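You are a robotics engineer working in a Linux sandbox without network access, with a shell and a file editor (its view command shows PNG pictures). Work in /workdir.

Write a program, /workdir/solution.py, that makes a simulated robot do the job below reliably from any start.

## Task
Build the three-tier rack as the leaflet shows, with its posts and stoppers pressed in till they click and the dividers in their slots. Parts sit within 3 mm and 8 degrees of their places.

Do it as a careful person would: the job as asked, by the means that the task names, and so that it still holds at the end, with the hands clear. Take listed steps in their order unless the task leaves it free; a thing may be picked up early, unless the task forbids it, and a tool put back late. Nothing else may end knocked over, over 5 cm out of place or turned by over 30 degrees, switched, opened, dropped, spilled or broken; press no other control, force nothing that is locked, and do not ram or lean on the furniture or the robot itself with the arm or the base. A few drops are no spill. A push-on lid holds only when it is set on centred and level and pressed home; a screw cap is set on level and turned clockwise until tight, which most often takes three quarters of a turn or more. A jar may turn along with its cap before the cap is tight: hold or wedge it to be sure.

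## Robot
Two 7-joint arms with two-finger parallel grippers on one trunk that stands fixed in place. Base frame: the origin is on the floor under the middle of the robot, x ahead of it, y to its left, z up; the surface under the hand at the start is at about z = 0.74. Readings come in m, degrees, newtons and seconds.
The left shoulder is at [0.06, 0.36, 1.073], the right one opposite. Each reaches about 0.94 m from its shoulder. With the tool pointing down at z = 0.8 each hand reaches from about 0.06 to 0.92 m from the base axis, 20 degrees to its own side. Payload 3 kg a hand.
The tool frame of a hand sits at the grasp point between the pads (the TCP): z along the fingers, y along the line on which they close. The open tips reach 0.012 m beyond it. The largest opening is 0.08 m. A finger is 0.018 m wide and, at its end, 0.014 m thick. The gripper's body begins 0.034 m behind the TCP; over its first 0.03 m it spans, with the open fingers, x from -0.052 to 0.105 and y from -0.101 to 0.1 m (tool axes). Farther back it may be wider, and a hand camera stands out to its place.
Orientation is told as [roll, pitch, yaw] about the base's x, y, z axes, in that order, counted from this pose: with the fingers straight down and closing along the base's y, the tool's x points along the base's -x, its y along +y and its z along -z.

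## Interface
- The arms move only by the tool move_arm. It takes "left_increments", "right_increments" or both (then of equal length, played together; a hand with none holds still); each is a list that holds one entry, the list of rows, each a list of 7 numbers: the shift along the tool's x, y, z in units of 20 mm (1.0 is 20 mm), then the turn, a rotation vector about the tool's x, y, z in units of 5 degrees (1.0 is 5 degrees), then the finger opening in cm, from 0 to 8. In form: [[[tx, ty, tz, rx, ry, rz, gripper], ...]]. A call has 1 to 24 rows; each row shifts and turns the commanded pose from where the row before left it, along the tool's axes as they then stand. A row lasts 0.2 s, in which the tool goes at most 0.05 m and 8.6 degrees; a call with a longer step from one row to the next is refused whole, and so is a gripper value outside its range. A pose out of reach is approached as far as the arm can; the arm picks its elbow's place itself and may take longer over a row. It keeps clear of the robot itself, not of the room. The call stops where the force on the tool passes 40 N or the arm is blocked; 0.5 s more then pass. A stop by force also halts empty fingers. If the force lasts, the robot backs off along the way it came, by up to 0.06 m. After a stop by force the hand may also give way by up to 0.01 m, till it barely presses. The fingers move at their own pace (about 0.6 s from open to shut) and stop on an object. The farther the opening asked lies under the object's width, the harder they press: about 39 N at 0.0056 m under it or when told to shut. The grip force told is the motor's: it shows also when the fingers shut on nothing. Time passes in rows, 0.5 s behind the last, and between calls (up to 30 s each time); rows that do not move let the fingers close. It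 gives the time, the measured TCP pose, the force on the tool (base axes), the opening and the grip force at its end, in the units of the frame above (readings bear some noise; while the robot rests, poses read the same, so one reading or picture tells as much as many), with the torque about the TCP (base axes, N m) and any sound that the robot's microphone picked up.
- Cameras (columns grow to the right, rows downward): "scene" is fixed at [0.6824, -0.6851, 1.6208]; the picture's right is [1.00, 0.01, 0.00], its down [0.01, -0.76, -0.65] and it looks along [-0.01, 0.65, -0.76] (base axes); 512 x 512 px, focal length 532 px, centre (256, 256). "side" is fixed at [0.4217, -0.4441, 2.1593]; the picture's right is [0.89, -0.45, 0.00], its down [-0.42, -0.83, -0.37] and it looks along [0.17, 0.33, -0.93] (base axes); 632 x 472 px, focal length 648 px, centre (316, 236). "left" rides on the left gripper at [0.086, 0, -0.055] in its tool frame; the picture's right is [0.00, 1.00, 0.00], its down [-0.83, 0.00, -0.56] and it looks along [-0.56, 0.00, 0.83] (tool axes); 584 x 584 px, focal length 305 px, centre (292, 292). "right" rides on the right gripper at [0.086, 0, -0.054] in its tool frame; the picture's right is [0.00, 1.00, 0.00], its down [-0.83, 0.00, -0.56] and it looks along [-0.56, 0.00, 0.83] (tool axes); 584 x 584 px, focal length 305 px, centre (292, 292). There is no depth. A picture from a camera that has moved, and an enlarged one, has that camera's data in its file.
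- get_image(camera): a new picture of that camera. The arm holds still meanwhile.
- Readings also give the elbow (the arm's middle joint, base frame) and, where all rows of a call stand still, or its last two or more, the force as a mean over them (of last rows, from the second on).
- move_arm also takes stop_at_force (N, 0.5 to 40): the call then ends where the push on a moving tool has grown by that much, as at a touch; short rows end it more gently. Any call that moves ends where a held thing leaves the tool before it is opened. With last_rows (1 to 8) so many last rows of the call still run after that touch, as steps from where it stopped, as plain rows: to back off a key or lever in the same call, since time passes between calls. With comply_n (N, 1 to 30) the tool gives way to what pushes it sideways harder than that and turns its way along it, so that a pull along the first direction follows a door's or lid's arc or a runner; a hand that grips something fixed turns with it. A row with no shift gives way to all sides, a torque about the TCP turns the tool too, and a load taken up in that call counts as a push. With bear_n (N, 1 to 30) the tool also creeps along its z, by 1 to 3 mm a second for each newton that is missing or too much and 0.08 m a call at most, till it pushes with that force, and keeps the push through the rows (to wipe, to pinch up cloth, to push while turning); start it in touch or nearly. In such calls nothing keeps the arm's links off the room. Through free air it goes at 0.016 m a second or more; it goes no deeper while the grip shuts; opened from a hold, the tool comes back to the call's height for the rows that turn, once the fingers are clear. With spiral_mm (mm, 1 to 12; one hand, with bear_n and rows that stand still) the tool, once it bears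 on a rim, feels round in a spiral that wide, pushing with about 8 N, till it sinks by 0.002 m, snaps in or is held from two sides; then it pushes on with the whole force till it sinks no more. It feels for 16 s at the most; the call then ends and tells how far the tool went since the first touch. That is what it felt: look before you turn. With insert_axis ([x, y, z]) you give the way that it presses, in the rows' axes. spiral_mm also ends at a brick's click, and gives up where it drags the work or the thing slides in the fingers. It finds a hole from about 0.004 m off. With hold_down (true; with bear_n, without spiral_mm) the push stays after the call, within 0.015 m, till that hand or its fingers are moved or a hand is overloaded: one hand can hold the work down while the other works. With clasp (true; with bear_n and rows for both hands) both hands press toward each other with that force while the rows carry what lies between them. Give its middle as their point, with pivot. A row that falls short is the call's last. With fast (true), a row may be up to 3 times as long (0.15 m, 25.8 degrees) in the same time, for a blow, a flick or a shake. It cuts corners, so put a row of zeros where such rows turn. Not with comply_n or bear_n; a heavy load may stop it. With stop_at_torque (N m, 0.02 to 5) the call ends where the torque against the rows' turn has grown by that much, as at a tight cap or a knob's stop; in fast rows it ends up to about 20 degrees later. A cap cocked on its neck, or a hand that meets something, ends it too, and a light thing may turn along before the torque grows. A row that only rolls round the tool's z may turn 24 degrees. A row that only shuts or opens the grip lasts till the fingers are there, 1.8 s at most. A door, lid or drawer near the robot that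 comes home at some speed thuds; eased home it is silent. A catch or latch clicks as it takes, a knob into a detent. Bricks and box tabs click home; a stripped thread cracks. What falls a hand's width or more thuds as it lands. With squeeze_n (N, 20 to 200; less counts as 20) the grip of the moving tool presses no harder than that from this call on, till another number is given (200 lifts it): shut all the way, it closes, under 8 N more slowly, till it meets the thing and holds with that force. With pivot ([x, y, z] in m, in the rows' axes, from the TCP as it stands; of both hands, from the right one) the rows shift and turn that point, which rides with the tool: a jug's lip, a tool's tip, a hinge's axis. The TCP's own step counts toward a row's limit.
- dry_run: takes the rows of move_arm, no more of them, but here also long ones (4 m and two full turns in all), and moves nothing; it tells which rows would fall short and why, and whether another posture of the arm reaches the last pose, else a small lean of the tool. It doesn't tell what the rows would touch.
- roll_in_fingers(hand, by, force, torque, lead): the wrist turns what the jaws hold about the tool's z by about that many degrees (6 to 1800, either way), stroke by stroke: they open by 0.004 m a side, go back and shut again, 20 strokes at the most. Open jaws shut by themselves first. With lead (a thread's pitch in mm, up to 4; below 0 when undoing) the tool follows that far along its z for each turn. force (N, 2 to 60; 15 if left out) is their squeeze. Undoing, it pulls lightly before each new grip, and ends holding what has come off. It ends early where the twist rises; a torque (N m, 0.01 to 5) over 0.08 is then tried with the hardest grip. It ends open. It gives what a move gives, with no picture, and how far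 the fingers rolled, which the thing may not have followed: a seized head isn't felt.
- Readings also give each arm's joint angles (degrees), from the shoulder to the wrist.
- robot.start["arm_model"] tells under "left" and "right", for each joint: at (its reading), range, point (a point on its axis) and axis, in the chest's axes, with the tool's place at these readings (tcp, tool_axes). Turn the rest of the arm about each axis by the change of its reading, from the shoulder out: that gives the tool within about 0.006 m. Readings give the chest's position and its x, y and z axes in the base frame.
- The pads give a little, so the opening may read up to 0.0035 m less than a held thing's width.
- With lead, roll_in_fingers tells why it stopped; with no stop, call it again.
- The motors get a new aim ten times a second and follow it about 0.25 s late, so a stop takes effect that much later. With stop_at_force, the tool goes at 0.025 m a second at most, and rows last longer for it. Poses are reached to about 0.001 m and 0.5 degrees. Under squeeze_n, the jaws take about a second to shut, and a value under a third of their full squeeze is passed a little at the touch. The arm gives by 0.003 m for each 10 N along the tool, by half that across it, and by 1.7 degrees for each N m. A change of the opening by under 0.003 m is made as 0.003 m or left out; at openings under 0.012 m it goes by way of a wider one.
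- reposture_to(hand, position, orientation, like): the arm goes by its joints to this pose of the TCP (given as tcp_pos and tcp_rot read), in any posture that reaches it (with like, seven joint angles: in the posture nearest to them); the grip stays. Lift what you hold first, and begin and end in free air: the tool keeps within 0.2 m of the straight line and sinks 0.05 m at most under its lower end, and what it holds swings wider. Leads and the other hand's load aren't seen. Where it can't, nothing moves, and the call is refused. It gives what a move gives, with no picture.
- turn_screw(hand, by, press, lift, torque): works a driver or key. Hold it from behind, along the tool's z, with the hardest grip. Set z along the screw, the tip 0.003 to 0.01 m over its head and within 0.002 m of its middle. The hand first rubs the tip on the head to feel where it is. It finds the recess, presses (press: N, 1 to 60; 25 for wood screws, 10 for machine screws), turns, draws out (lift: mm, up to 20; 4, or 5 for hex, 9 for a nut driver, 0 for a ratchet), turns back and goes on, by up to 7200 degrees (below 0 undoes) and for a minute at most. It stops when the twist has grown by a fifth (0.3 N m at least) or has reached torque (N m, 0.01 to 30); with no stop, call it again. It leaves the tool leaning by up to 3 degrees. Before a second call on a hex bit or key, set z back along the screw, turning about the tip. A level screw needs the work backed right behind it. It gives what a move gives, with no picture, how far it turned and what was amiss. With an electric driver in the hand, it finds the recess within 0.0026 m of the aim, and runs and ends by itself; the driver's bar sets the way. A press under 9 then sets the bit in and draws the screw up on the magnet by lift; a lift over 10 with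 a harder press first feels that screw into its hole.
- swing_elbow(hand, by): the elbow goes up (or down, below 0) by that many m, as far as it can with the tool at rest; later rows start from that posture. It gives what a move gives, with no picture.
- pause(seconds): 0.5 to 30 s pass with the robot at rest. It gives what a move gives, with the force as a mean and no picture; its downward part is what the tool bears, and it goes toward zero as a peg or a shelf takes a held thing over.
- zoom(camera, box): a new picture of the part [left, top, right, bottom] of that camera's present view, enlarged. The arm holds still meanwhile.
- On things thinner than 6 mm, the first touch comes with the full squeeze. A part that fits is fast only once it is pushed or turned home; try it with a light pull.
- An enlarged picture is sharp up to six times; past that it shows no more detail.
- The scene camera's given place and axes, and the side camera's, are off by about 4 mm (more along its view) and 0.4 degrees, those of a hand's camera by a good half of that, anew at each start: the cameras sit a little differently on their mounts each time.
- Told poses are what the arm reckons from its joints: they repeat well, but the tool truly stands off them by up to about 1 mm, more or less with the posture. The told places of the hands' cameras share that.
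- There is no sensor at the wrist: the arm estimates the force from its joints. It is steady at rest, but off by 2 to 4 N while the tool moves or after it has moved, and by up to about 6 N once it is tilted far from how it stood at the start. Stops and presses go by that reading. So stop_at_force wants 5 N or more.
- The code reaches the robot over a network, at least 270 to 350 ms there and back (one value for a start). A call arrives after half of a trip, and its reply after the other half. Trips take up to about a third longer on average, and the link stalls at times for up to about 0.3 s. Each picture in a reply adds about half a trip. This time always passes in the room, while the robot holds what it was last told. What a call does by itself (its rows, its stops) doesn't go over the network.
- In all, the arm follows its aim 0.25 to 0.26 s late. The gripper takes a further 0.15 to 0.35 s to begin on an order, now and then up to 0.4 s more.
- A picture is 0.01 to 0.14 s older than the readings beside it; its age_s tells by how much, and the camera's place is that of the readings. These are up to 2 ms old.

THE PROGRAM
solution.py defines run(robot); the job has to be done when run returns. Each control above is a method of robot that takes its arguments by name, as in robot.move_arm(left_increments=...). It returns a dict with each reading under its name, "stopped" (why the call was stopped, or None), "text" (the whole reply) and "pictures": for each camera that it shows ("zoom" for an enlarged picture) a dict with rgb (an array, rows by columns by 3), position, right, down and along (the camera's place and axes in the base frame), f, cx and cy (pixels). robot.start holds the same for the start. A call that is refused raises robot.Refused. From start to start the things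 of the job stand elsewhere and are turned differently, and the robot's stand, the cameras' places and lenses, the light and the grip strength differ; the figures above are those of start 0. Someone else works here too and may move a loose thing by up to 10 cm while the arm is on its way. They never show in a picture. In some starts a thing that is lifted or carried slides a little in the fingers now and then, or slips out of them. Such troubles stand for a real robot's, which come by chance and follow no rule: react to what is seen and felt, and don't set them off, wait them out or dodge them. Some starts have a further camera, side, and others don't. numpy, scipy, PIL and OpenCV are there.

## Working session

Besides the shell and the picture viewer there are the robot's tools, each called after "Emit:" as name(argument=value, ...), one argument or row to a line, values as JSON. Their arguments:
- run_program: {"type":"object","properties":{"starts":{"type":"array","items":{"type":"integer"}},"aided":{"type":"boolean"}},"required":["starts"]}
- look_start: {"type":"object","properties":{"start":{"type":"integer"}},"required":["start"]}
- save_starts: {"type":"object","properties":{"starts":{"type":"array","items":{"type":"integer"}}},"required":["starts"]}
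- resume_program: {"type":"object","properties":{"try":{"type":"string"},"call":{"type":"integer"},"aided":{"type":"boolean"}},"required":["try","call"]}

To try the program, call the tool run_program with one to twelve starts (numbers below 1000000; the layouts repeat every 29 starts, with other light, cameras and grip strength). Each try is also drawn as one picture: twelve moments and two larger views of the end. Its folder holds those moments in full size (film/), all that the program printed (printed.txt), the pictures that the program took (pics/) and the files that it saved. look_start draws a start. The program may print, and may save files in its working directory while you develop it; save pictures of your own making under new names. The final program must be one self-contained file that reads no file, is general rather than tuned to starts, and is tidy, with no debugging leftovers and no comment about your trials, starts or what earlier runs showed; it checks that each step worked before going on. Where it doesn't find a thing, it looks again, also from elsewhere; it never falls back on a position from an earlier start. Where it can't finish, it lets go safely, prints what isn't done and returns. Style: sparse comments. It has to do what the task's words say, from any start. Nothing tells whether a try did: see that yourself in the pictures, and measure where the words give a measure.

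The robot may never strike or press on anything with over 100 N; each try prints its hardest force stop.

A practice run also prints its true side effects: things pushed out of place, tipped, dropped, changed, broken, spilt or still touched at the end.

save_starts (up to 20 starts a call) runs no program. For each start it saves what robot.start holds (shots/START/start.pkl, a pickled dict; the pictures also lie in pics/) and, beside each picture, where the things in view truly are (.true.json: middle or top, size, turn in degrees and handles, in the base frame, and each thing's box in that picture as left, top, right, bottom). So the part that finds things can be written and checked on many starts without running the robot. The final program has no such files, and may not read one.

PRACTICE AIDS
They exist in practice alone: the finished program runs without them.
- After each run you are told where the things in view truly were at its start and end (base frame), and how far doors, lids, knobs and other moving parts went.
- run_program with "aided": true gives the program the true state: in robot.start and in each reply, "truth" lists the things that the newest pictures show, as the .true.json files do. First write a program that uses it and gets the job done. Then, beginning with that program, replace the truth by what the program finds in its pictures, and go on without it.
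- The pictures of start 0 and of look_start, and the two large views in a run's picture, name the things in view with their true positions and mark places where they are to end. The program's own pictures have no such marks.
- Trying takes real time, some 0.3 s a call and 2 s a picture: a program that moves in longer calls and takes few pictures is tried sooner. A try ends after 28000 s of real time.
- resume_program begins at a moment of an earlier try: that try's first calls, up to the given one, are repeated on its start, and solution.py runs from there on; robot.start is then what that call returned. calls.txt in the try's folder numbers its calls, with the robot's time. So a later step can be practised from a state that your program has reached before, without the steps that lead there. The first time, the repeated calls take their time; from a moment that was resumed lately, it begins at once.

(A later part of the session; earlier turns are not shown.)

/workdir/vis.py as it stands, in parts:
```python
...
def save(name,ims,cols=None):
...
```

Emit:
run_program(
  starts=[270,271,272,273,274,275,276,277,278,279,280,281],
)

```text
start 270: the program ran to its end; ended at 1142 s after 516 calls; force stops 0; side effects: none; picture: runs/054_start270/film.png
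truly, at the start (base frame, m): lavender rack tray middle [0.745, 0.001, 0.769], turned -176.0 degrees; pink rack tray middle [0.782, 0.277, 0.769], turned -89.0 degrees; teal rack tray middle [0.795, -0.253, 0.769], turned -89.0 degrees; yellow divider middle [0.631, -0.18, 0.769], turned -89.0 degrees; yellow divider middle [0.632, -0.232, 0.769], turned -89.0 degrees; yellow divider middle [0.632, -0.284, 0.769], turned -89.0 degrees; yellow divider middle [0.633, -0.336, 0.769], turned -89.0 degrees; white rack post middle [0.588, 0.365, 0.796], turned -179.0 degrees; white rack post middle [0.589, 0.313, 0.796], turned -179.0 degrees; white rack post middle [0.589, 0.261, 0.796], turned -179.0 degrees; white rack post middle [0.59, 0.209, 0.796], turned -179.0 degrees; white rack post middle [0.643, 0.366, 0.796], turned -179.0 degrees; white rack post middle [0.644, 0.314, 0.796], turned -179.0 degrees; white rack post middle [0.644, 0.262, 0.796], turned -179.0 degrees; white rack post middle [0.645, 0.21, 0.796], turned -179.0 degrees; white corner stopper middle [0.628, 0.147, 0.76], turned -151.0 degrees
truly, at the end (base frame, m): lavender rack tray middle [0.749, 0.001, 0.769], turned -176.0 degrees; pink rack tray middle [0.75, 0.001, 0.874], turned -176.0 degrees; teal rack tray middle [0.75, 0.0, 0.979], turned 4.0 degrees; yellow divider middle [0.78, 0.002, 0.773], turned -176.0 degrees; yellow divider middle [0.718, -0.001, 0.773], turned 4.0 degrees; yellow divider middle [0.78, 0.003, 0.983], turned -176.0 degrees; yellow divider middle [0.719, -0.001, 0.983], turned 4.0 degrees; white rack post middle [0.655, -0.075, 0.821], turned -176.0 degrees; white rack post middle [0.844, 0.076, 0.926], turned -86.0 degrees; white rack post middle [0.646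, 0.063, 0.926], turned -175.0 degrees; white rack post middle [0.852, -0.062, 0.821], turned 125.0 degrees; white rack post middle [0.843, 0.076, 0.821], turned 107.0 degrees; white rack post middle [0.646, 0.063, 0.821], turned -175.0 degrees; white rack post middle [0.655, -0.074, 0.926], turned -173.0 degrees; white rack post middle [0.853, -0.061, 0.926], turned 156.0 degrees; white corner stopper middle [0.844, 0.076, 1.002], turned 106.0 degrees
Trying again, as the pink tray is not where it was.
The rack is built.

start 271: the program ran to its end; ended at 1139 s after 517 calls; force stops 0; side effects: none; picture: runs/054_start271/film.png
truly, at the start (base frame, m): lavender rack tray middle [0.785, -0.059, 0.769], turned 78.0 degrees; pink rack tray middle [0.8, 0.222, 0.769], turned -91.0 degrees; teal rack tray middle [0.857, -0.375, 0.769], turned 179.0 degrees; yellow divider middle [0.636, -0.231, 0.769], turned -91.0 degrees; yellow divider middle [0.635, -0.283, 0.769], turned -91.0 degrees; yellow divider middle [0.634, -0.335, 0.769], turned -91.0 degrees; yellow divider middle [0.633, -0.387, 0.769], turned -91.0 degrees; white rack post middle [0.608, 0.315, 0.796], turned 179.0 degrees; white rack post middle [0.607, 0.263, 0.796], turned 179.0 degrees; white rack post middle [0.606, 0.211, 0.796], turned 179.0 degrees; white rack post middle [0.606, 0.159, 0.796], turned 179.0 degrees; white rack post middle [0.663, 0.314, 0.796], turned 179.0 degrees; white rack post middle [0.662, 0.262, 0.796], turned 179.0 degrees; white rack post middle [0.661, 0.21, 0.796], turned 179.0 degrees; white rack post middle [0.66, 0.158, 0.796], turned 179.0 degrees; white corner stopper middle [0.566, -0.18, 0.76], turned 49.0 degrees
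truly, at the end (base frame, m): lavender rack tray middle [0.718, -0.043, 0.769], turned 89.0 degrees; pink rack tray middle [0.718, -0.044, 0.874], turned -91.0 degrees; teal rack tray middle [0.719, -0.044, 0.979], turned -91.0 degrees; yellow divider middle [0.717, -0.075, 0.773], turned -91.0 degrees; yellow divider middle [0.718, -0.013, 0.773], turned -91.0 degrees; yellow divider middle [0.719, -0.074, 0.983], turned -91.0 degrees; yellow divider middle [0.719, -0.012, 0.983], turned -91.0 degrees; white rack post middle [0.647, -0.141, 0.821], turned -178.0 degrees; white rack post middle [0.788, 0.054, 0.926], turned -167.0 degrees; white rack post middle [0.65, 0.056, 0.926], turned 179.0 degrees; white rack post middle [0.785, -0.143, 0.821], turned -180.0 degrees; white rack post middle [0.788, 0.055, 0.821], turned 179.0 degrees; white rack post middle [0.65, 0.057, 0.821], turned -177.0 degrees; white rack post middle [0.648, -0.142, 0.926], turned 176.0 degrees; white rack post middle [0.786, -0.143, 0.926], turned -179.0 degrees; white corner stopper middle [0.649, -0.142, 1.002], turned -142.0 degrees
The rack is built.

start 272: the program ran to its end; ended at 1210 s after 559 calls; force stops 0; side effects: none; picture: runs/054_start272/film.png
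truly, at the start (base frame, m): lavender rack tray middle [0.783, -0.067, 0.769], turned -91.0 degrees; pink rack tray middle [0.813, 0.199, 0.769], turned 90.0 degrees; teal rack tray middle [0.822, -0.333, 0.769], turned -91.0 degrees; yellow divider middle [0.661, -0.254, 0.769], turned -91.0 degrees; yellow divider middle [0.66, -0.306, 0.769], turned -91.0 degrees; yellow divider middle [0.658, -0.358, 0.769], turned -91.0 degrees; yellow divider middle [0.657, -0.41, 0.769], turned -91.0 degrees; white rack post middle [0.636, 0.291, 0.796], turned 179.0 degrees; white rack post middle [0.635, 0.239, 0.796], turned 179.0 degrees; white rack post middle [0.634, 0.187, 0.796], turned 179.0 degrees; white rack post middle [0.633, 0.135, 0.796], turned 179.0 degrees; white rack post middle [0.691, 0.29, 0.796], turned 179.0 degrees; white rack post middle [0.69, 0.238, 0.796], turned 179.0 degrees; white rack post middle [0.689, 0.186, 0.796], turned 179.0 degrees; white rack post middle [0.688, 0.134, 0.796], turned 179.0 degrees; white corner stopper middle [0.675, 0.069, 0.76], turned -178.0 degrees
truly, at the end (base frame, m): lavender rack tray middle [0.786, -0.068, 0.769], turned -92.0 degrees; pink rack tray middle [0.786, -0.068, 0.874], turned 88.0 degrees; teal rack tray middle [0.787, -0.067, 0.979], turned -92.0 degrees; yellow divider middle [0.785, -0.099, 0.773], turned -92.0 degrees; yellow divider middle [0.787, -0.038, 0.773], turned 88.0 degrees; yellow divider middle [0.786, -0.098, 0.983], turned 88.0 degrees; yellow divider middle [0.787, -0.036, 0.983], turned 88.0 degrees; white rack post middle [0.858, 0.029, 0.821], turned -155.0 degrees; white rack post middle [0.858, 0.029, 0.926], turned 133.0 degrees; white rack post middle [0.853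, -0.168, 0.926], turned 176.0 degrees; white rack post middle [0.715, -0.165, 0.821], turned 176.0 degrees; white rack post middle [0.72, 0.033, 0.821], turned 177.0 degrees; white rack post middle [0.715, -0.165, 0.926], turned -94.0 degrees; white rack post middle [0.72, 0.033, 0.926], turned 177.0 degrees; white rack post middle [0.852, -0.169, 0.821], turned 147.0 degrees; white corner stopper middle [0.715, -0.164, 1.002], turned -156.0 degrees
The rack is built.

start 273: the program ran to its end; ended at 1155 s after 525 calls; force stops 0; side effects: none; picture: runs/054_start273/film.png
truly, at the start (base frame, m): lavender rack tray middle [0.773, -0.015, 0.769], turned -80.0 degrees; pink rack tray middle [0.783, 0.265, 0.769], turned -90.0 degrees; teal rack tray middle [0.814, -0.357, 0.769], turned -177.0 degrees; yellow divider middle [0.627, -0.19, 0.769], turned -90.0 degrees; yellow divider middle [0.627, -0.242, 0.769], turned -90.0 degrees; yellow divider middle [0.627, -0.294, 0.769], turned -90.0 degrees; yellow divider middle [0.627, -0.346, 0.769], turned -90.0 degrees; white rack post middle [0.59, 0.355, 0.796], turned 180.0 degrees; white rack post middle [0.59, 0.303, 0.796], turned 180.0 degrees; white rack post middle [0.59, 0.251, 0.796], turned 180.0 degrees; white rack post middle [0.59, 0.199, 0.796], turned 180.0 degrees; white rack post middle [0.645, 0.355, 0.796], turned 180.0 degrees; white rack post middle [0.645, 0.303, 0.796], turned 180.0 degrees; white rack post middle [0.645, 0.251, 0.796], turned 180.0 degrees; white rack post middle [0.645, 0.199, 0.796], turned 180.0 degrees; white corner stopper middle [0.539, 0.199, 0.751], turned 179.0 degrees
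truly, at the end (base frame, m): lavender rack tray middle [0.775, -0.017, 0.769], turned -79.0 degrees; pink rack tray middle [0.775, -0.017, 0.874], turned -79.0 degrees; teal rack tray middle [0.776, -0.017, 0.979], turned -79.0 degrees; yellow divider middle [0.781, -0.048, 0.773], turned -79.0 degrees; yellow divider middle [0.769, 0.013, 0.773], turned 101.0 degrees; yellow divider middle [0.782, -0.047, 0.983], turned 101.0 degrees; yellow divider middle [0.77, 0.014, 0.983], turned 101.0 degrees; white rack post middle [0.824, 0.093, 0.821], turned -92.0 degrees; white rack post middle [0.726, -0.127, 0.926], turned -94.0 degrees; white rack post middle [0.825, 0.093, 0.926], turned -138.0 degrees; white rack post middle [0.861, -0.102, 0.821], turned 131.0 degrees; white rack post middle [0.725, -0.127, 0.821], turned 116.0 degrees; white rack post middle [0.689, 0.067, 0.821], turned -168.0 degrees; white rack post middle [0.689, 0.067, 0.926], turned 176.0 degrees; white rack post middle [0.862, -0.102, 0.926], turned 146.0 degrees; white corner stopper middle [0.825, 0.093, 1.002], turned -99.0 degrees
Trying again, as the white stopper is not where it was.
The rack is built.

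start 274: the program ran to its end; ended at 1156 s after 531 calls; force stops 0; side effects: none; picture: runs/054_start274/film.png
truly, at the start (base frame, m): lavender rack tray middle [0.805, -0.124, 0.769], turned -92.0 degrees; pink rack tray middle [0.788, 0.148, 0.769], turned -89.0 degrees; teal rack tray middle [0.801, -0.382, 0.769], turned -89.0 degrees; yellow divider middle [0.637, -0.309, 0.769], turned -89.0 degrees; yellow divider middle [0.638, -0.361, 0.769], turned -89.0 degrees; yellow divider middle [0.638, -0.413, 0.769], turned -89.0 degrees; yellow divider middle [0.639, -0.464, 0.769], turned -89.0 degrees; white rack post middle [0.594, 0.236, 0.796], turned -179.0 degrees; white rack post middle [0.595, 0.184, 0.796], turned -179.0 degrees; white rack post middle [0.595, 0.132, 0.796], turned -179.0 degrees; white rack post middle [0.596, 0.08, 0.796], turned -179.0 degrees; white rack post middle [0.649, 0.237, 0.796], turned -179.0 degrees; white rack post middle [0.65, 0.185, 0.796], turned -179.0 degrees; white rack post middle [0.65, 0.133, 0.796], turned -179.0 degrees; white rack post middle [0.651, 0.081, 0.796], turned -179.0 degrees; white corner stopper middle [0.61, 0.041, 0.76], turned -94.0 degrees
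truly, at the end (base frame, m): lavender rack tray middle [0.714, -0.117, 0.769], turned -89.0 degrees; pink rack tray middle [0.713, -0.117, 0.874], turned -89.0 degrees; teal rack tray middle [0.713, -0.117, 0.979], turned -89.0 degrees; yellow divider middle [0.714, -0.148, 0.773], turned -89.0 degrees; yellow divider middle [0.713, -0.087, 0.773], turned -89.0 degrees; yellow divider middle [0.714, -0.149, 0.983], turned -89.0 degrees; yellow divider middle [0.713, -0.087, 0.983], turned -89.0 degrees; white rack post middle [0.644, -0.019, 0.821], turned -178.0 degrees; white rack post middle [0.646, -0.217, 0.926], turned 109.0 degrees; white rack post middle [0.784, -0.215, 0.926], turned -178.0 degrees; white rack post middle [0.646, -0.217, 0.821], turned 176.0 degrees; white rack post middle [0.782, -0.018, 0.821], turned -169.0 degrees; white rack post middle [0.781, -0.017, 0.926], turned -88.0 degrees; white rack post middle [0.643, -0.019, 0.926], turned -179.0 degrees; white rack post middle [0.784, -0.216, 0.821], turned -180.0 degrees; white corner stopper middle [0.646, -0.218, 1.002], turned -167.0 degrees
Trying again, as the white stopper does not lie as it seemed.
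The rack is built.

start 275: the program ran to its end; ended at 1062 s after 476 calls; force stops 0; side effects: none; picture: runs/054_start275/film.png
truly, at the start (base frame, m): lavender rack tray middle [0.768, -0.006, 0.769], turned -88.0 degrees; pink rack tray middle [0.802, 0.254, 0.769], turned 99.0 degrees; teal rack tray middle [0.788, -0.307, 0.769], turned -91.0 degrees; yellow divider middle [0.626, -0.229, 0.769], turned -91.0 degrees; yellow divider middle [0.626, -0.281, 0.769], turned -91.0 degrees; yellow divider middle [0.625, -0.333, 0.769], turned -91.0 degrees; yellow divider middle [0.624, -0.385, 0.769], turned -91.0 degrees; white rack post middle [0.599, 0.317, 0.796], turned 179.0 degrees; white rack post middle [0.598, 0.265, 0.796], turned 179.0 degrees; white rack post middle [0.597, 0.213, 0.796], turned 179.0 degrees; white rack post middle [0.596, 0.161, 0.796], turned 179.0 degrees; white rack post middle [0.654, 0.316, 0.796], turned 179.0 degrees; white rack post middle [0.653, 0.264, 0.796], turned 179.0 degrees; white rack post middle [0.652, 0.212, 0.796], turned 179.0 degrees; white rack post middle [0.651, 0.16, 0.796], turned 179.0 degrees; white corner stopper middle [0.634, -0.191, 0.76], turned -100.0 degrees
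truly, at the end (base frame, m): lavender rack tray middle [0.767, -0.007, 0.769], turned -88.0 degrees; pink rack tray middle [0.768, -0.007, 0.874], turned 91.0 degrees; teal rack tray middle [0.768, -0.006, 0.979], turned -89.0 degrees; yellow divider middle [0.768, -0.038, 0.773], turned -88.0 degrees; yellow divider middle [0.766, 0.024, 0.773], turned 92.0 degrees; yellow divider middle [0.768, -0.037, 0.983], turned 91.0 degrees; yellow divider middle [0.767, 0.025, 0.983], turned 91.0 degrees; white rack post middle [0.701, -0.108, 0.821], turned -163.0 degrees; white rack post middle [0.696, 0.09, 0.821], turned -180.0 degrees; white rack post middle [0.701, -0.107, 0.926], turned -164.0 degrees; white rack post middle [0.839, -0.104, 0.926], turned -178.0 degrees; white rack post middle [0.834, 0.094, 0.821], turned -152.0 degrees; white rack post middle [0.834, 0.094, 0.926], turned -91.0 degrees; white rack post middle [0.696, 0.091, 0.926], turned -180.0 degrees; white rack post middle [0.839, -0.104, 0.821], turned 150.0 degrees; white corner stopper middle [0.701, -0.107, 1.002], turned -71.0 degrees
The rack is built.

start 276: the program ran to its end; ended at 1195 s after 554 calls; force stops 0; side effects: none; picture: runs/054_start276/film.png
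truly, at the start (base frame, m): lavender rack tray middle [0.742, -0.076, 0.769], turned -95.0 degrees; pink rack tray middle [0.795, 0.204, 0.769], turned -91.0 degrees; teal rack tray middle [0.798, -0.343, 0.769], turned -91.0 degrees; yellow divider middle [0.637, -0.264, 0.769], turned -91.0 degrees; yellow divider middle [0.636, -0.316, 0.769], turned -91.0 degrees; yellow divider middle [0.635, -0.368, 0.769], turned -91.0 degrees; yellow divider middle [0.633, -0.42, 0.769], turned -91.0 degrees; white rack post middle [0.612, 0.281, 0.796], turned 179.0 degrees; white rack post middle [0.61, 0.229, 0.796], turned 179.0 degrees; white rack post middle [0.609, 0.177, 0.796], turned 179.0 degrees; white rack post middle [0.608, 0.125, 0.796], turned 179.0 degrees; white rack post middle [0.667, 0.28, 0.796], turned 179.0 degrees; white rack post middle [0.665, 0.228, 0.796], turned 179.0 degrees; white rack post middle [0.664, 0.176, 0.796], turned 179.0 degrees; white rack post middle [0.663, 0.124, 0.796], turned 179.0 degrees; white corner stopper middle [0.854, -0.114, 0.76], turned -77.0 degrees
truly, at the end (base frame, m): lavender rack tray middle [0.746, -0.075, 0.769], turned -95.0 degrees; pink rack tray middle [0.746, -0.075, 0.874], turned -94.0 degrees; teal rack tray middle [0.746, -0.075, 0.979], turned -94.0 degrees; yellow divider middle [0.743, -0.106, 0.773], turned -95.0 degrees; yellow divider middle [0.748, -0.044, 0.773], turned -95.0 degrees; yellow divider middle [0.743, -0.107, 0.983], turned -95.0 degrees; yellow divider middle [0.749, -0.045, 0.983], turned -94.0 degrees; white rack post middle [0.823, 0.018, 0.821], turned 115.0 degrees; white rack post middle [0.685, 0.029, 0.821], turned 173.0 degrees; white rack post middle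 [0.669, -0.168, 0.926], turned -170.0 degrees; white rack post middle [0.807, -0.179, 0.821], turned 174.0 degrees; white rack post middle [0.669, -0.168, 0.821], turned -174.0 degrees; white rack post middle [0.822, 0.018, 0.926], turned -82.0 degrees; white rack post middle [0.685, 0.029, 0.926], turned -171.0 degrees; white rack post middle [0.807, -0.179, 0.926], turned 160.0 degrees; white corner stopper middle [0.685, 0.029, 1.002], turned -66.0 degrees
Trying again, as the white stopper is not where it was.
The rack is built.

start 277: the program ran to its end; ended at 1137 s after 546 calls; force stops 0; side effects: none; picture: runs/054_start277/film.png
truly, at the start (base frame, m): lavender rack tray middle [0.747, -0.048, 0.769], turned -89.0 degrees; pink rack tray middle [0.79, 0.228, 0.769], turned 89.0 degrees; teal rack tray middle [0.801, -0.325, 0.769], turned 85.0 degrees; yellow divider middle [0.632, -0.239, 0.769], turned -89.0 degrees; yellow divider middle [0.632, -0.291, 0.769], turned -89.0 degrees; yellow divider middle [0.633, -0.343, 0.769], turned -89.0 degrees; yellow divider middle [0.634, -0.395, 0.769], turned -89.0 degrees; white rack post middle [0.588, 0.305, 0.796], turned -179.0 degrees; white rack post middle [0.588, 0.253, 0.796], turned -179.0 degrees; white rack post middle [0.589, 0.201, 0.796], turned -179.0 degrees; white rack post middle [0.59, 0.149, 0.796], turned -179.0 degrees; white rack post middle [0.643, 0.306, 0.796], turned -179.0 degrees; white rack post middle [0.643, 0.254, 0.796], turned -179.0 degrees; white rack post middle [0.644, 0.202, 0.796], turned -179.0 degrees; white rack post middle [0.645, 0.15, 0.796], turned -179.0 degrees; white corner stopper middle [0.549, 0.038, 0.753], turned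 155.0 degrees
truly, at the end (base frame, m): lavender rack tray middle [0.747, -0.047, 0.769], turned -89.0 degrees; pink rack tray middle [0.747, -0.048, 0.874], turned 91.0 degrees; teal rack tray middle [0.747, -0.048, 0.979], turned 91.0 degrees; yellow divider middle [0.748, -0.079, 0.773], turned -89.0 degrees; yellow divider middle [0.747, -0.016, 0.773], turned -89.0 degrees; yellow divider middle [0.747, -0.078, 0.983], turned -89.0 degrees; yellow divider middle [0.747, -0.017, 0.983], turned 91.0 degrees; white rack post middle [0.68, -0.147, 0.821], turned -161.0 degrees; white rack post middle [0.815, 0.052, 0.926], turned -73.0 degrees; white rack post middle [0.68, -0.148, 0.926], turned 123.0 degrees; white rack post middle [0.818, -0.145, 0.821], turned -178.0 degrees; white rack post middle [0.815, 0.053, 0.821], turned -149.0 degrees; white rack post middle [0.677, 0.051, 0.821], turned -176.0 degrees; white rack post middle [0.677, 0.05, 0.926], turned -179.0 degrees; white rack post middle [0.818, -0.146, 0.926], turned 153.0 degrees; white corner stopper middle [0.815, 0.052, 1.002], turned 117.0 degrees
Trying again, as the white stopper does not lie as it seemed.
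The rack is built.

start 278: the program ran to its end; ended at 1317 s after 604 calls; force stops 0; side effects: none; picture: runs/054_start278/film.png
truly, at the start (base frame, m): lavender rack tray middle [0.703, -0.024, 0.769], turned -92.0 degrees; pink rack tray middle [0.851, 0.275, 0.769], turned 5.0 degrees; teal rack tray middle [0.843, -0.384, 0.769], turned 15.0 degrees; yellow divider middle [0.636, -0.243, 0.769], turned -89.0 degrees; yellow divider middle [0.636, -0.295, 0.769], turned -89.0 degrees; yellow divider middle [0.637, -0.347, 0.769], turned -89.0 degrees; yellow divider middle [0.637, -0.399, 0.769], turned -89.0 degrees; white rack post middle [0.593, 0.302, 0.796], turned -179.0 degrees; white rack post middle [0.594, 0.25, 0.796], turned -179.0 degrees; white rack post middle [0.594, 0.198, 0.796], turned -179.0 degrees; white rack post middle [0.595, 0.146, 0.796], turned -179.0 degrees; white rack post middle [0.648, 0.302, 0.796], turned -179.0 degrees; white rack post middle [0.649, 0.25, 0.796], turned -179.0 degrees; white rack post middle [0.649, 0.198, 0.796], turned -179.0 degrees; white rack post middle [0.65, 0.146, 0.796], turned -179.0 degrees; white corner stopper middle [0.859, 0.033, 0.76], turned 75.0 degrees
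truly, at the end (base frame, m): lavender rack tray middle [0.704, -0.023, 0.769], turned -92.0 degrees; pink rack tray middle [0.704, -0.023, 0.874], turned -92.0 degrees; teal rack tray middle [0.705, -0.024, 0.979], turned 88.0 degrees; yellow divider middle [0.702, -0.054, 0.773], turned 88.0 degrees; yellow divider middle [0.705, 0.007, 0.773], turned -92.0 degrees; yellow divider middle [0.704, -0.054, 0.983], turned -92.0 degrees; yellow divider middle [0.706, 0.008, 0.983], turned -92.0 degrees; white rack post middle [0.776, 0.073, 0.821], turned 177.0 degrees; white rack post middle [0.777, 0.073, 0.926], turned 176.0 degrees; white rack post middle [0.639, 0.078, 0.926], turned 180.0 degrees; white rack post middle [0.77, -0.125, 0.926], turned 178.0 degrees; white rack post middle [0.631, -0.12, 0.821], turned 179.0 degrees; white rack post middle [0.638, 0.078, 0.821], turned 179.0 degrees; white rack post middle [0.632, -0.12, 0.926], turned 178.0 degrees; white rack post middle [0.769, -0.125, 0.821], turned 179.0 degrees; white corner stopper middle [0.639, 0.078, 1.002], turned 114.0 degrees
Trying again, as the yellow divider slipped out.
Trying again, as the white stopper slipped out.
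Trying again, as the white stopper slipped out.
The rack is built.

start 279: the program ran to its end; ended at 1149 s after 529 calls; force stops 0; side effects: none; picture: runs/054_start279/film.png
truly, at the start (base frame, m): lavender rack tray middle [0.813, -0.053, 0.769], turned 13.0 degrees; pink rack tray middle [0.837, 0.183, 0.769], turned -91.0 degrees; teal rack tray middle [0.837, -0.347, 0.769], turned -91.0 degrees; yellow divider middle [0.675, -0.27, 0.769], turned -91.0 degrees; yellow divider middle [0.674, -0.322, 0.769], turned -91.0 degrees; yellow divider middle [0.673, -0.374, 0.769], turned -91.0 degrees; yellow divider middle [0.673, -0.426, 0.769], turned -91.0 degrees; white rack post middle [0.646, 0.276, 0.796], turned 179.0 degrees; white rack post middle [0.645, 0.224, 0.796], turned 179.0 degrees; white rack post middle [0.644, 0.172, 0.796], turned 179.0 degrees; white rack post middle [0.643, 0.12, 0.796], turned 179.0 degrees; white rack post middle [0.701, 0.275, 0.796], turned 179.0 degrees; white rack post middle [0.7, 0.223, 0.796], turned 179.0 degrees; white rack post middle [0.699, 0.171, 0.796], turned 179.0 degrees; white rack post middle [0.698, 0.119, 0.796], turned 179.0 degrees; white corner stopper middle [0.581, -0.132, 0.75], turned -173.0 degrees
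truly, at the end (base frame, m): lavender rack tray middle [0.758, -0.083, 0.769], turned 89.0 degrees; pink rack tray middle [0.758, -0.084, 0.874], turned -91.0 degrees; teal rack tray middle [0.759, -0.084, 0.979], turned -91.0 degrees; yellow divider middle [0.757, -0.115, 0.773], turned -91.0 degrees; yellow divider middle [0.758, -0.052, 0.773], turned -91.0 degrees; yellow divider middle [0.758, -0.115, 0.983], turned -91.0 degrees; yellow divider middle [0.759, -0.053, 0.983], turned -91.0 degrees; white rack post middle [0.828, 0.014, 0.821], turned 121.0 degrees; white rack post middle [0.69, 0.017, 0.821], turned 179.0 degrees; white rack post middle [0.687, -0.182, 0.926], turned -164.0 degrees; white rack post middle [0.825, -0.184, 0.821], turned 178.0 degrees; white rack post middle [0.687, -0.181, 0.821], turned 177.0 degrees; white rack post middle [0.829, 0.014, 0.926], turned -78.0 degrees; white rack post middle [0.691, 0.016, 0.926], turned 178.0 degrees; white rack post middle [0.825, -0.184, 0.926], turned 165.0 degrees; white corner stopper middle [0.688, -0.182, 1.002], turned -43.0 degrees
The rack is built.

start 280: the program ran to its end; ended at 1075 s after 490 calls; force stops 0; side effects: none; picture: runs/054_start280/film.png
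truly, at the start (base frame, m): lavender rack tray middle [0.74, 0.04, 0.769], turned -120.0 degrees; pink rack tray middle [0.785, 0.326, 0.769], turned 80.0 degrees; teal rack tray middle [0.79, -0.265, 0.769], turned -90.0 degrees; yellow divider middle [0.627, -0.19, 0.769], turned -90.0 degrees; yellow divider middle [0.627, -0.242, 0.769], turned -90.0 degrees; yellow divider middle [0.627, -0.294, 0.769], turned -90.0 degrees; yellow divider middle [0.627, -0.346, 0.769], turned -90.0 degrees; white rack post middle [0.59, 0.355, 0.796], turned 180.0 degrees; white rack post middle [0.59, 0.303, 0.796], turned 180.0 degrees; white rack post middle [0.59, 0.251, 0.796], turned 180.0 degrees; white rack post middle [0.59, 0.199, 0.796], turned 180.0 degrees; white rack post middle [0.645, 0.355, 0.796], turned 180.0 degrees; white rack post middle [0.645, 0.303, 0.796], turned 180.0 degrees; white rack post middle [0.645, 0.251, 0.796], turned 180.0 degrees; white rack post middle [0.645, 0.199, 0.796], turned 180.0 degrees; white corner stopper middle [0.523, -0.097, 0.751], turned 178.0 degrees
truly, at the end (base frame, m): lavender rack tray middle [0.741, 0.041, 0.769], turned -120.0 degrees; pink rack tray middle [0.742, 0.042, 0.874], turned 60.0 degrees; teal rack tray middle [0.742, 0.042, 0.979], turned -120.0 degrees; yellow divider middle [0.757, 0.068, 0.773], turned -120.0 degrees; yellow divider middle [0.726, 0.015, 0.773], turned -120.0 degrees; yellow divider middle [0.758, 0.07, 0.983], turned 60.0 degrees; yellow divider middle [0.727, 0.016, 0.983], turned 60.0 degrees; white rack post middle [0.751, -0.079, 0.821], turned -170.0 degrees; white rack post middle [0.732, 0.162, 0.821], turned -179.0 degrees; white rack post middle [0.752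, -0.078, 0.926], turned -148.0 degrees; white rack post middle [0.732, 0.162, 0.926], turned 178.0 degrees; white rack post middle [0.851, 0.092, 0.821], turned 120.0 degrees; white rack post middle [0.632, -0.01, 0.821], turned 179.0 degrees; white rack post middle [0.851, 0.093, 0.926], turned -120.0 degrees; white rack post middle [0.633, -0.009, 0.926], turned 180.0 degrees; white corner stopper middle [0.733, 0.163, 1.002], turned -140.0 degrees
Trying again, as the yellow divider slipped out.
The rack is built.

start 281: the program ran to its end; ended at 1087 s after 522 calls; force stops 0; side effects: none; picture: runs/054_start281/film.png
truly, at the start (base frame, m): lavender rack tray middle [0.803, 0.065, 0.769], turned -89.0 degrees; pink rack tray middle [0.898, 0.376, 0.769], turned 178.0 degrees; teal rack tray middle [0.854, -0.199, 0.769], turned -89.0 degrees; yellow divider middle [0.689, -0.127, 0.769], turned -89.0 degrees; yellow divider middle [0.691, -0.179, 0.769], turned -89.0 degrees; yellow divider middle [0.692, -0.231, 0.769], turned -89.0 degrees; yellow divider middle [0.693, -0.283, 0.769], turned -89.0 degrees; white rack post middle [0.641, 0.417, 0.796], turned -179.0 degrees; white rack post middle [0.642, 0.365, 0.796], turned -179.0 degrees; white rack post middle [0.643, 0.313, 0.796], turned -179.0 degrees; white rack post middle [0.644, 0.261, 0.796], turned -179.0 degrees; white rack post middle [0.696, 0.418, 0.796], turned -179.0 degrees; white rack post middle [0.697, 0.366, 0.796], turned -179.0 degrees; white rack post middle [0.698, 0.314, 0.796], turned -179.0 degrees; white rack post middle [0.699, 0.262, 0.796], turned -179.0 degrees; white corner stopper middle [0.649, 0.215, 0.76], turned -105.0 degrees
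truly, at the end (base frame, m): lavender rack tray middle [0.776, 0.025, 0.769], turned -89.0 degrees; pink rack tray middle [0.777, 0.025, 0.874], turned 91.0 degrees; teal rack tray middle [0.777, 0.026, 0.979], turned -89.0 degrees; yellow divider middle [0.777, -0.006, 0.773], turned -89.0 degrees; yellow divider middle [0.775, 0.056, 0.773], turned -89.0 degrees; yellow divider middle [0.778, -0.005, 0.983], turned 91.0 degrees; yellow divider middle [0.777, 0.056, 0.983], turned 91.0 degrees; white rack post middle [0.843, 0.126, 0.821], turned -149.0 degrees; white rack post middle [0.848, -0.072, 0.926], turned -73.0 degrees; white rack post middle [0.844, 0.126, 0.926], turned -148.0 degrees; white rack post middle [0.848, -0.072, 0.821], turned -177.0 degrees; white rack post middle [0.71, -0.076, 0.821], turned -178.0 degrees; white rack post middle [0.705, 0.122, 0.821], turned -171.0 degrees; white rack post middle [0.71, -0.075, 0.926], turned -177.0 degrees; white rack post middle [0.706, 0.123, 0.926], turned -178.0 degrees; white corner stopper middle [0.844, 0.126, 1.002], turned 73.0 degrees
Trying again, as the white post has slid down to its pin.
The rack is built.
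```

```bash
cd /workdir && cmp solution.py bak/final_k.py && echo same && wc -l solution.py && ls && cat build.sh && ls bak | tail -30
```

```text
same
2406 solution.py
bak
benches.pkl
build.sh
dev.py
e1.py
e2.py
e_251.py
e_254.py
e_holes.py
jt.py
lib0.py
log.txt
mode.sh
mont.py
mv.sh
pics
probe1.py
probe2.py
probe3.py
probe4.py
probe5.py
probe6.py
runs
shots
solution.py
src
start0
sub.py
t1.py
t_178.py
t_193.py
t_230.py
t_238.py
t_251.py
t_254.py
t_a.py
t_col.py
t_dbg.py
t_dbg2.py
t_drag.py
t_edges.py
t_ends.py
t_faint.py
t_find.py
t_fit.py
t_fix.py
t_free.py
t_gr.py
t_grips.py
t_ik.py
t_in.py
t_insp.py
t_insp2.py
t_leaf.py
t_lean.py
t_map.py
t_miss.py
t_move.py
t_multi.py
t_newb.py
t_nw.py
t_plan.py
t_post.py
t_res.py
t_ring.py
t_room.py
t_s2.py
t_shape.py
t_slips.py
t_slot.py
t_stop.py
t_survey.py
t_tilt.py
t_track.py
t_unused.py
t_wb.py
t_why.py
t_x.py
t_z.py
tab.py
vis.py
#!/bin/sh
# build.sh [final]
cd /workdir
if [ "$1" = final ]; then cat src/*.py | grep -v '  #D$' | sed 's/^\( *\)#F /\1/' > solution.py; else cat src/*.py > solution.py; fi
python3 -c "import ast;ast.parse(open('solution.py').read())" && wc -l solution.py
benches_old.pkl
final_d.py
final_i.py
final_j.py
final_k.py
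src_a
src_b
src_c
src_d
src_e
src_f
src_g
src_h
src_i
src_j
src_k
```

```bash
cd /workdir && cat t_ends.py && python3 t_ends.py 054 && ls -la /tmp/ends.png
```

```text
import sys,glob
from PIL import Image, ImageDraw
ds=sorted(glob.glob(f'/workdir/runs/{sys.argv[1]}_start*'))
W=Image.new('RGB',(1600,400*((len(ds)+3)//4)))
for k,d in enumerate(ds):
    im=Image.open(sorted(glob.glob(d+'/film/*.png'))[-1]).convert('RGB').crop((120,0,520,400)); ImageDraw.Draw(im).text((4,4),d[-3:],fill=(255,255,0))
    W.paste(im,(400*(k%4),400*(k//4)))
W.save('/tmp/ends.png')
-rw-r--r-- 1 agent agent 2627514 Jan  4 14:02 /tmp/ends.png
```

View /tmp/ends.png

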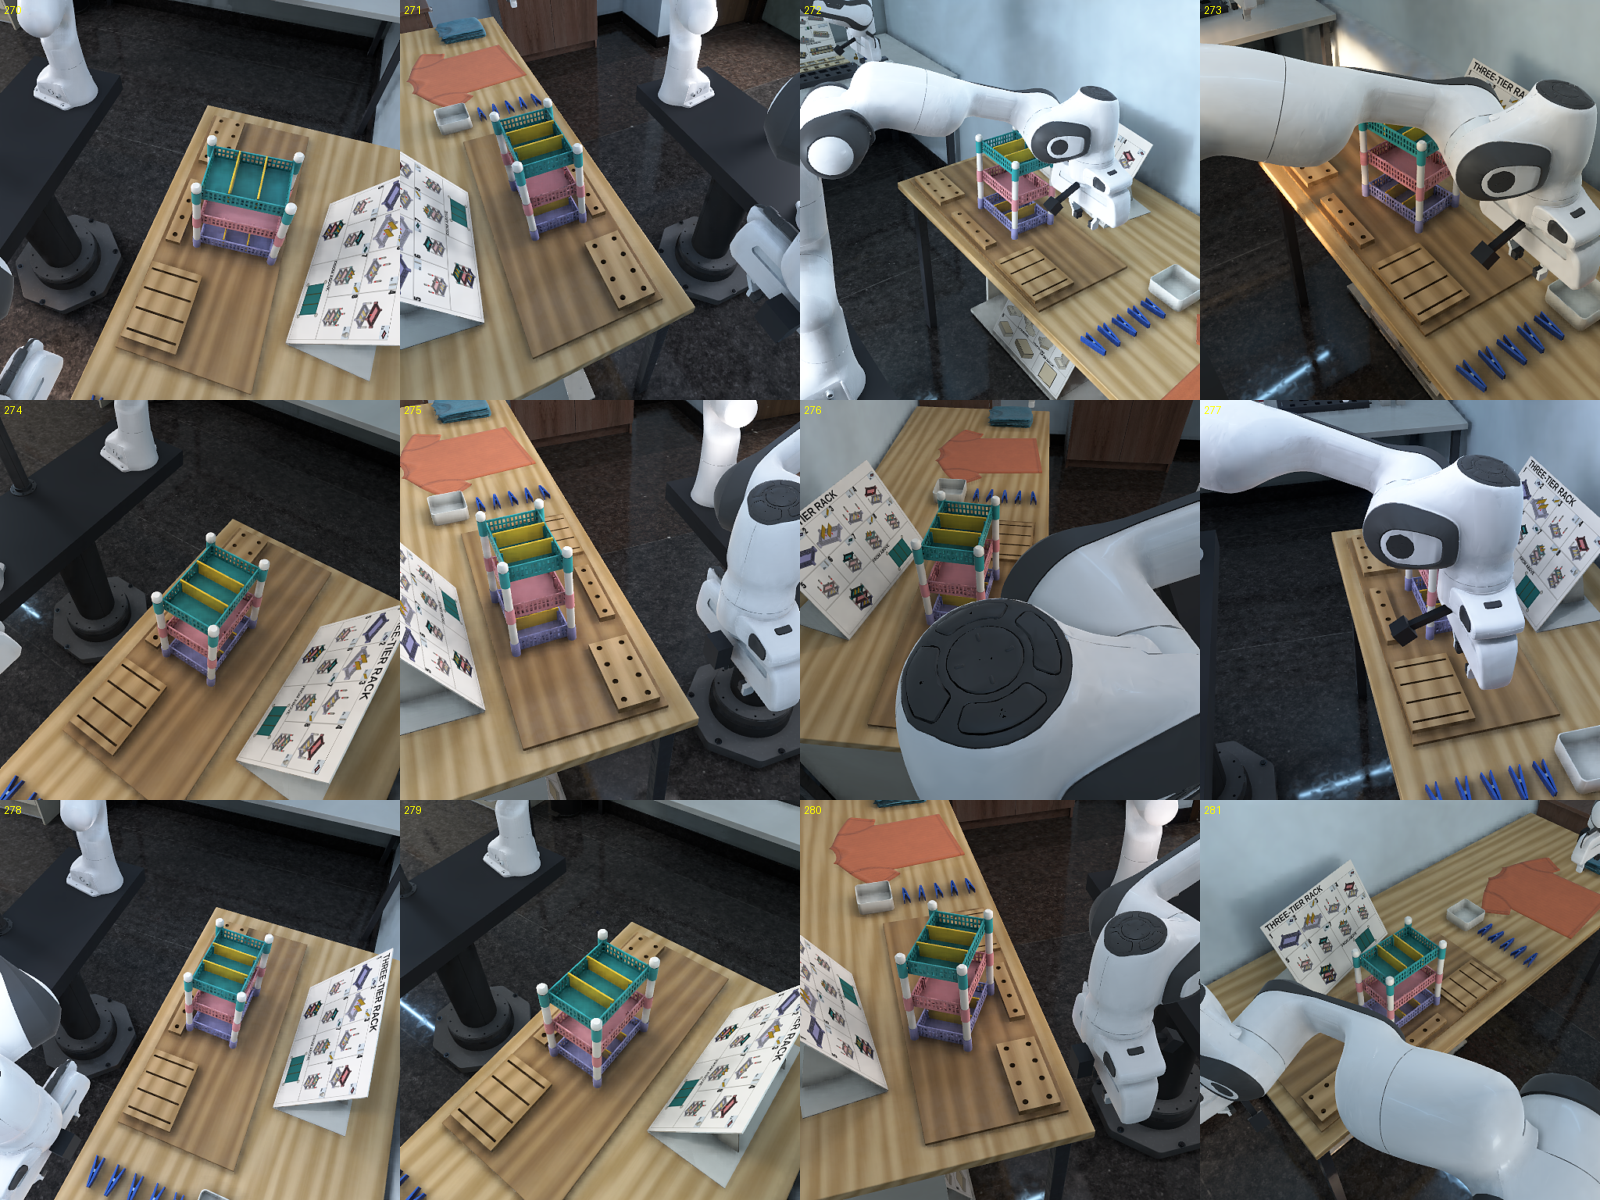

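```bash
cd /workdir && wc -l src/*.py && ls runs | tail -30
```

```text
   163 src/10_geometry.py
    68 src/15_dev.py
   275 src/20_vision.py
   437 src/30_bench.py
   344 src/40_arm.py
   314 src/50_planning.py
   923 src/60_job.py
  2524 total
049_start256
049_start257
050_start254
051_start251
051_start254
052_start251
053_start258
053_start259
053_start260
053_start261
053_start262
053_start263
053_start264
053_start265
053_start266
053_start267
053_start268
053_start269
054_start270
054_start271
054_start272
054_start273
054_start274
054_start275
054_start276
054_start277
054_start278
054_start279
054_start280
054_start281
```

```bash
cd /workdir && for s in 272 273 276 277; do ls runs/054_start$s; ls runs/054_start$s/pics | tail -4; tail -3 runs/054_start$s/printed.txt; done
```

```text
calls.txt
film
film.png
pics
printed.txt
solution.py
606_right.json
606_right.png
607_zoom.json
607_zoom.png
The rack is built.
calls.txt
film
film.png
pics
printed.txt
solution.py
570_right.json
570_right.png
571_zoom.json
571_zoom.png
Trying again, as the white stopper is not where it was.
The rack is built.
calls.txt
film
film.png
pics
printed.txt
solution.py
595_right.json
595_right.png
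596_zoom.json
596_zoom.png
Trying again, as the white stopper is not where it was.
The rack is built.
calls.txt
film
film.png
pics
printed.txt
solution.py
587_right.json
587_right.png
588_zoom.json
588_zoom.png
Trying again, as the white stopper does not lie as it seemed.
The rack is built.
```

```bash
cd /workdir && python3 - <<'E'
import glob
from PIL import Image, ImageDraw
W=Image.new('RGB',(1600,1200))
for r,s in enumerate((272,273,276,277)):
    fs=sorted(glob.glob(f'runs/054_start{s}/pics/*.png'),key=lambda f:int(f.split('/')[-1].split('_')[0]))
    print([f.split('/')[-1] for f in fs[-10:]])
    z=[f for f in fs if 'zoom' in f][-3:]
    for k,f in enumerate(z):
        im=Image.open(f).convert('RGB').resize((400,400)); ImageDraw.Draw(im).text((4,4),f'{s} '+f.split('/')[-1],fill=(255,0,0))
        W.paste(im,(400*r,400*k))
W.save('/tmp/last.png')
E
```

```text
['543_right.png', '544_zoom.png', '556_right.png', '559_right.png', '575_right.png', '578_right.png', '592_right.png', '595_right.png', '606_right.png', '607_zoom.png']
['503_left.png', '517_left.png', '519_left.png', '529_left.png', '530_zoom.png', '539_right.png', '555_right.png', '557_right.png', '570_right.png', '571_zoom.png']
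['525_left.png', '541_left.png', '544_left.png', '556_left.png', '557_zoom.png', '567_right.png', '581_right.png', '583_right.png', '595_right.png', '596_zoom.png']
['540_zoom.png', '542_left.png', '543_zoom.png', '551_right.png', '568_right.png', '572_right.png', '583_right.png', '584_zoom.png', '587_right.png', '588_zoom.png']
```

View /tmp/last.png

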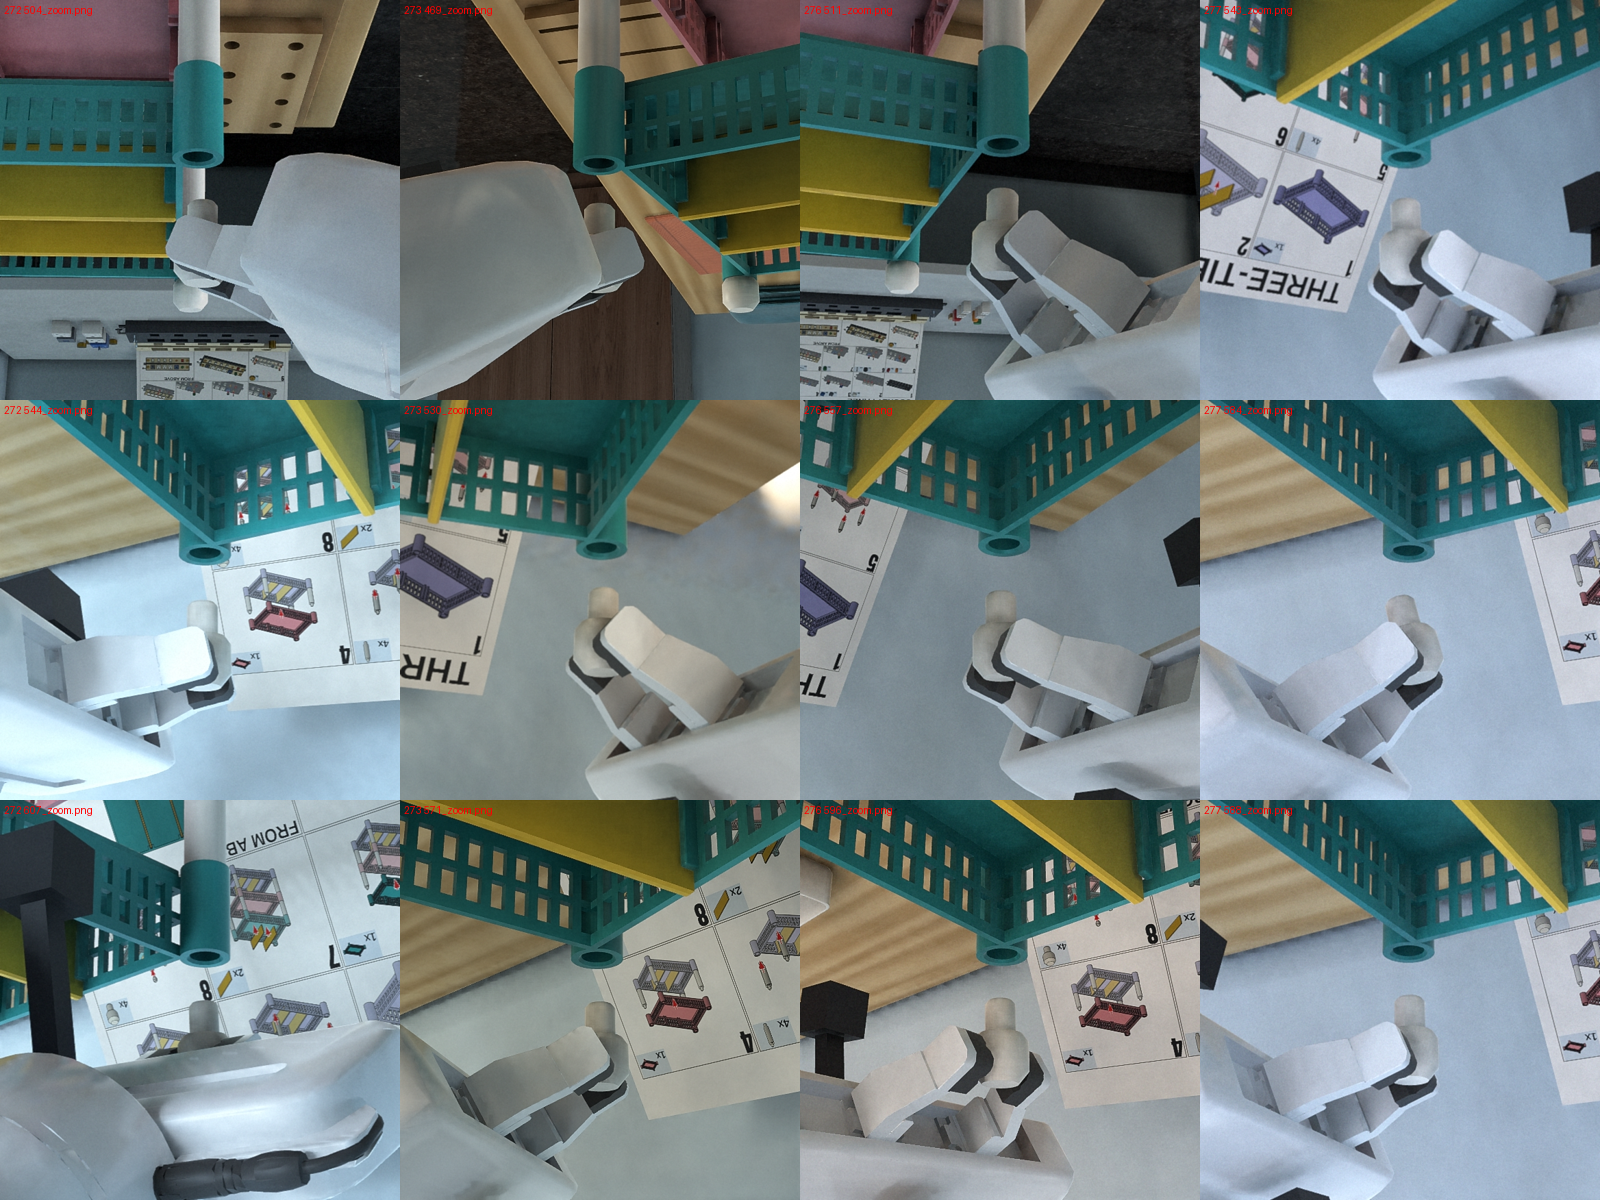

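```bash
cd /workdir && ls runs/054_start272/film && python3 - <<'E'
from PIL import Image
for s in (272,273,276,277):
    print(Image.open(f'runs/054_start{s}/film.png').size)
E
for s in 270 271 272 273 274 275 276 277 278 279 280 281; do echo -n "$s: "; grep -ci click runs/054_start$s/calls.txt; done; tail -25 runs/054_start277/calls.txt | cut -c1-200
```

```text
00_0s.png
01_62s.png
02_100s.png
03_141s.png
04_197s.png
05_281s.png
06_432s.png
07_593s.png
08_776s.png
09_908s.png
10_1076s.png
11_1210s.png
(1280, 1000)
(1280, 1000)
(1280, 1000)
(1280, 1000)
270: 0
271: 0
272: 0
273: 0
274: 0
275: 0
276: 0
277: 0
278: 0
279: 0
280: 0
281: 0
522 1089.7 s get_image
523 1091.9 s move_arm
524 1093.1 s move_arm
525 1094.1 s move_arm
526 1096.3 s move_arm
527 1097.7 s move_arm
528 1099.3 s move_arm
529 1104.5 s move_arm
530 1106.1 s reposture_to
531 1107.6 s reposture_to
532 1110.7 s move_arm
533 1110.9 s get_image
534 1111.4 s zoom
535 1113.1 s move_arm
536 1113.4 s get_image
537 1113.8 s zoom
538 1115.3 s move_arm
539 1118.2 s move_arm
540 1121.1 s move_arm
541 1122.5 s move_arm
542 1124.2 s move_arm
543 1128.0 s move_arm
544 1130.2 s reposture_to
545 1135.4 s move_arm
546 1137.3 s reposture_to
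```

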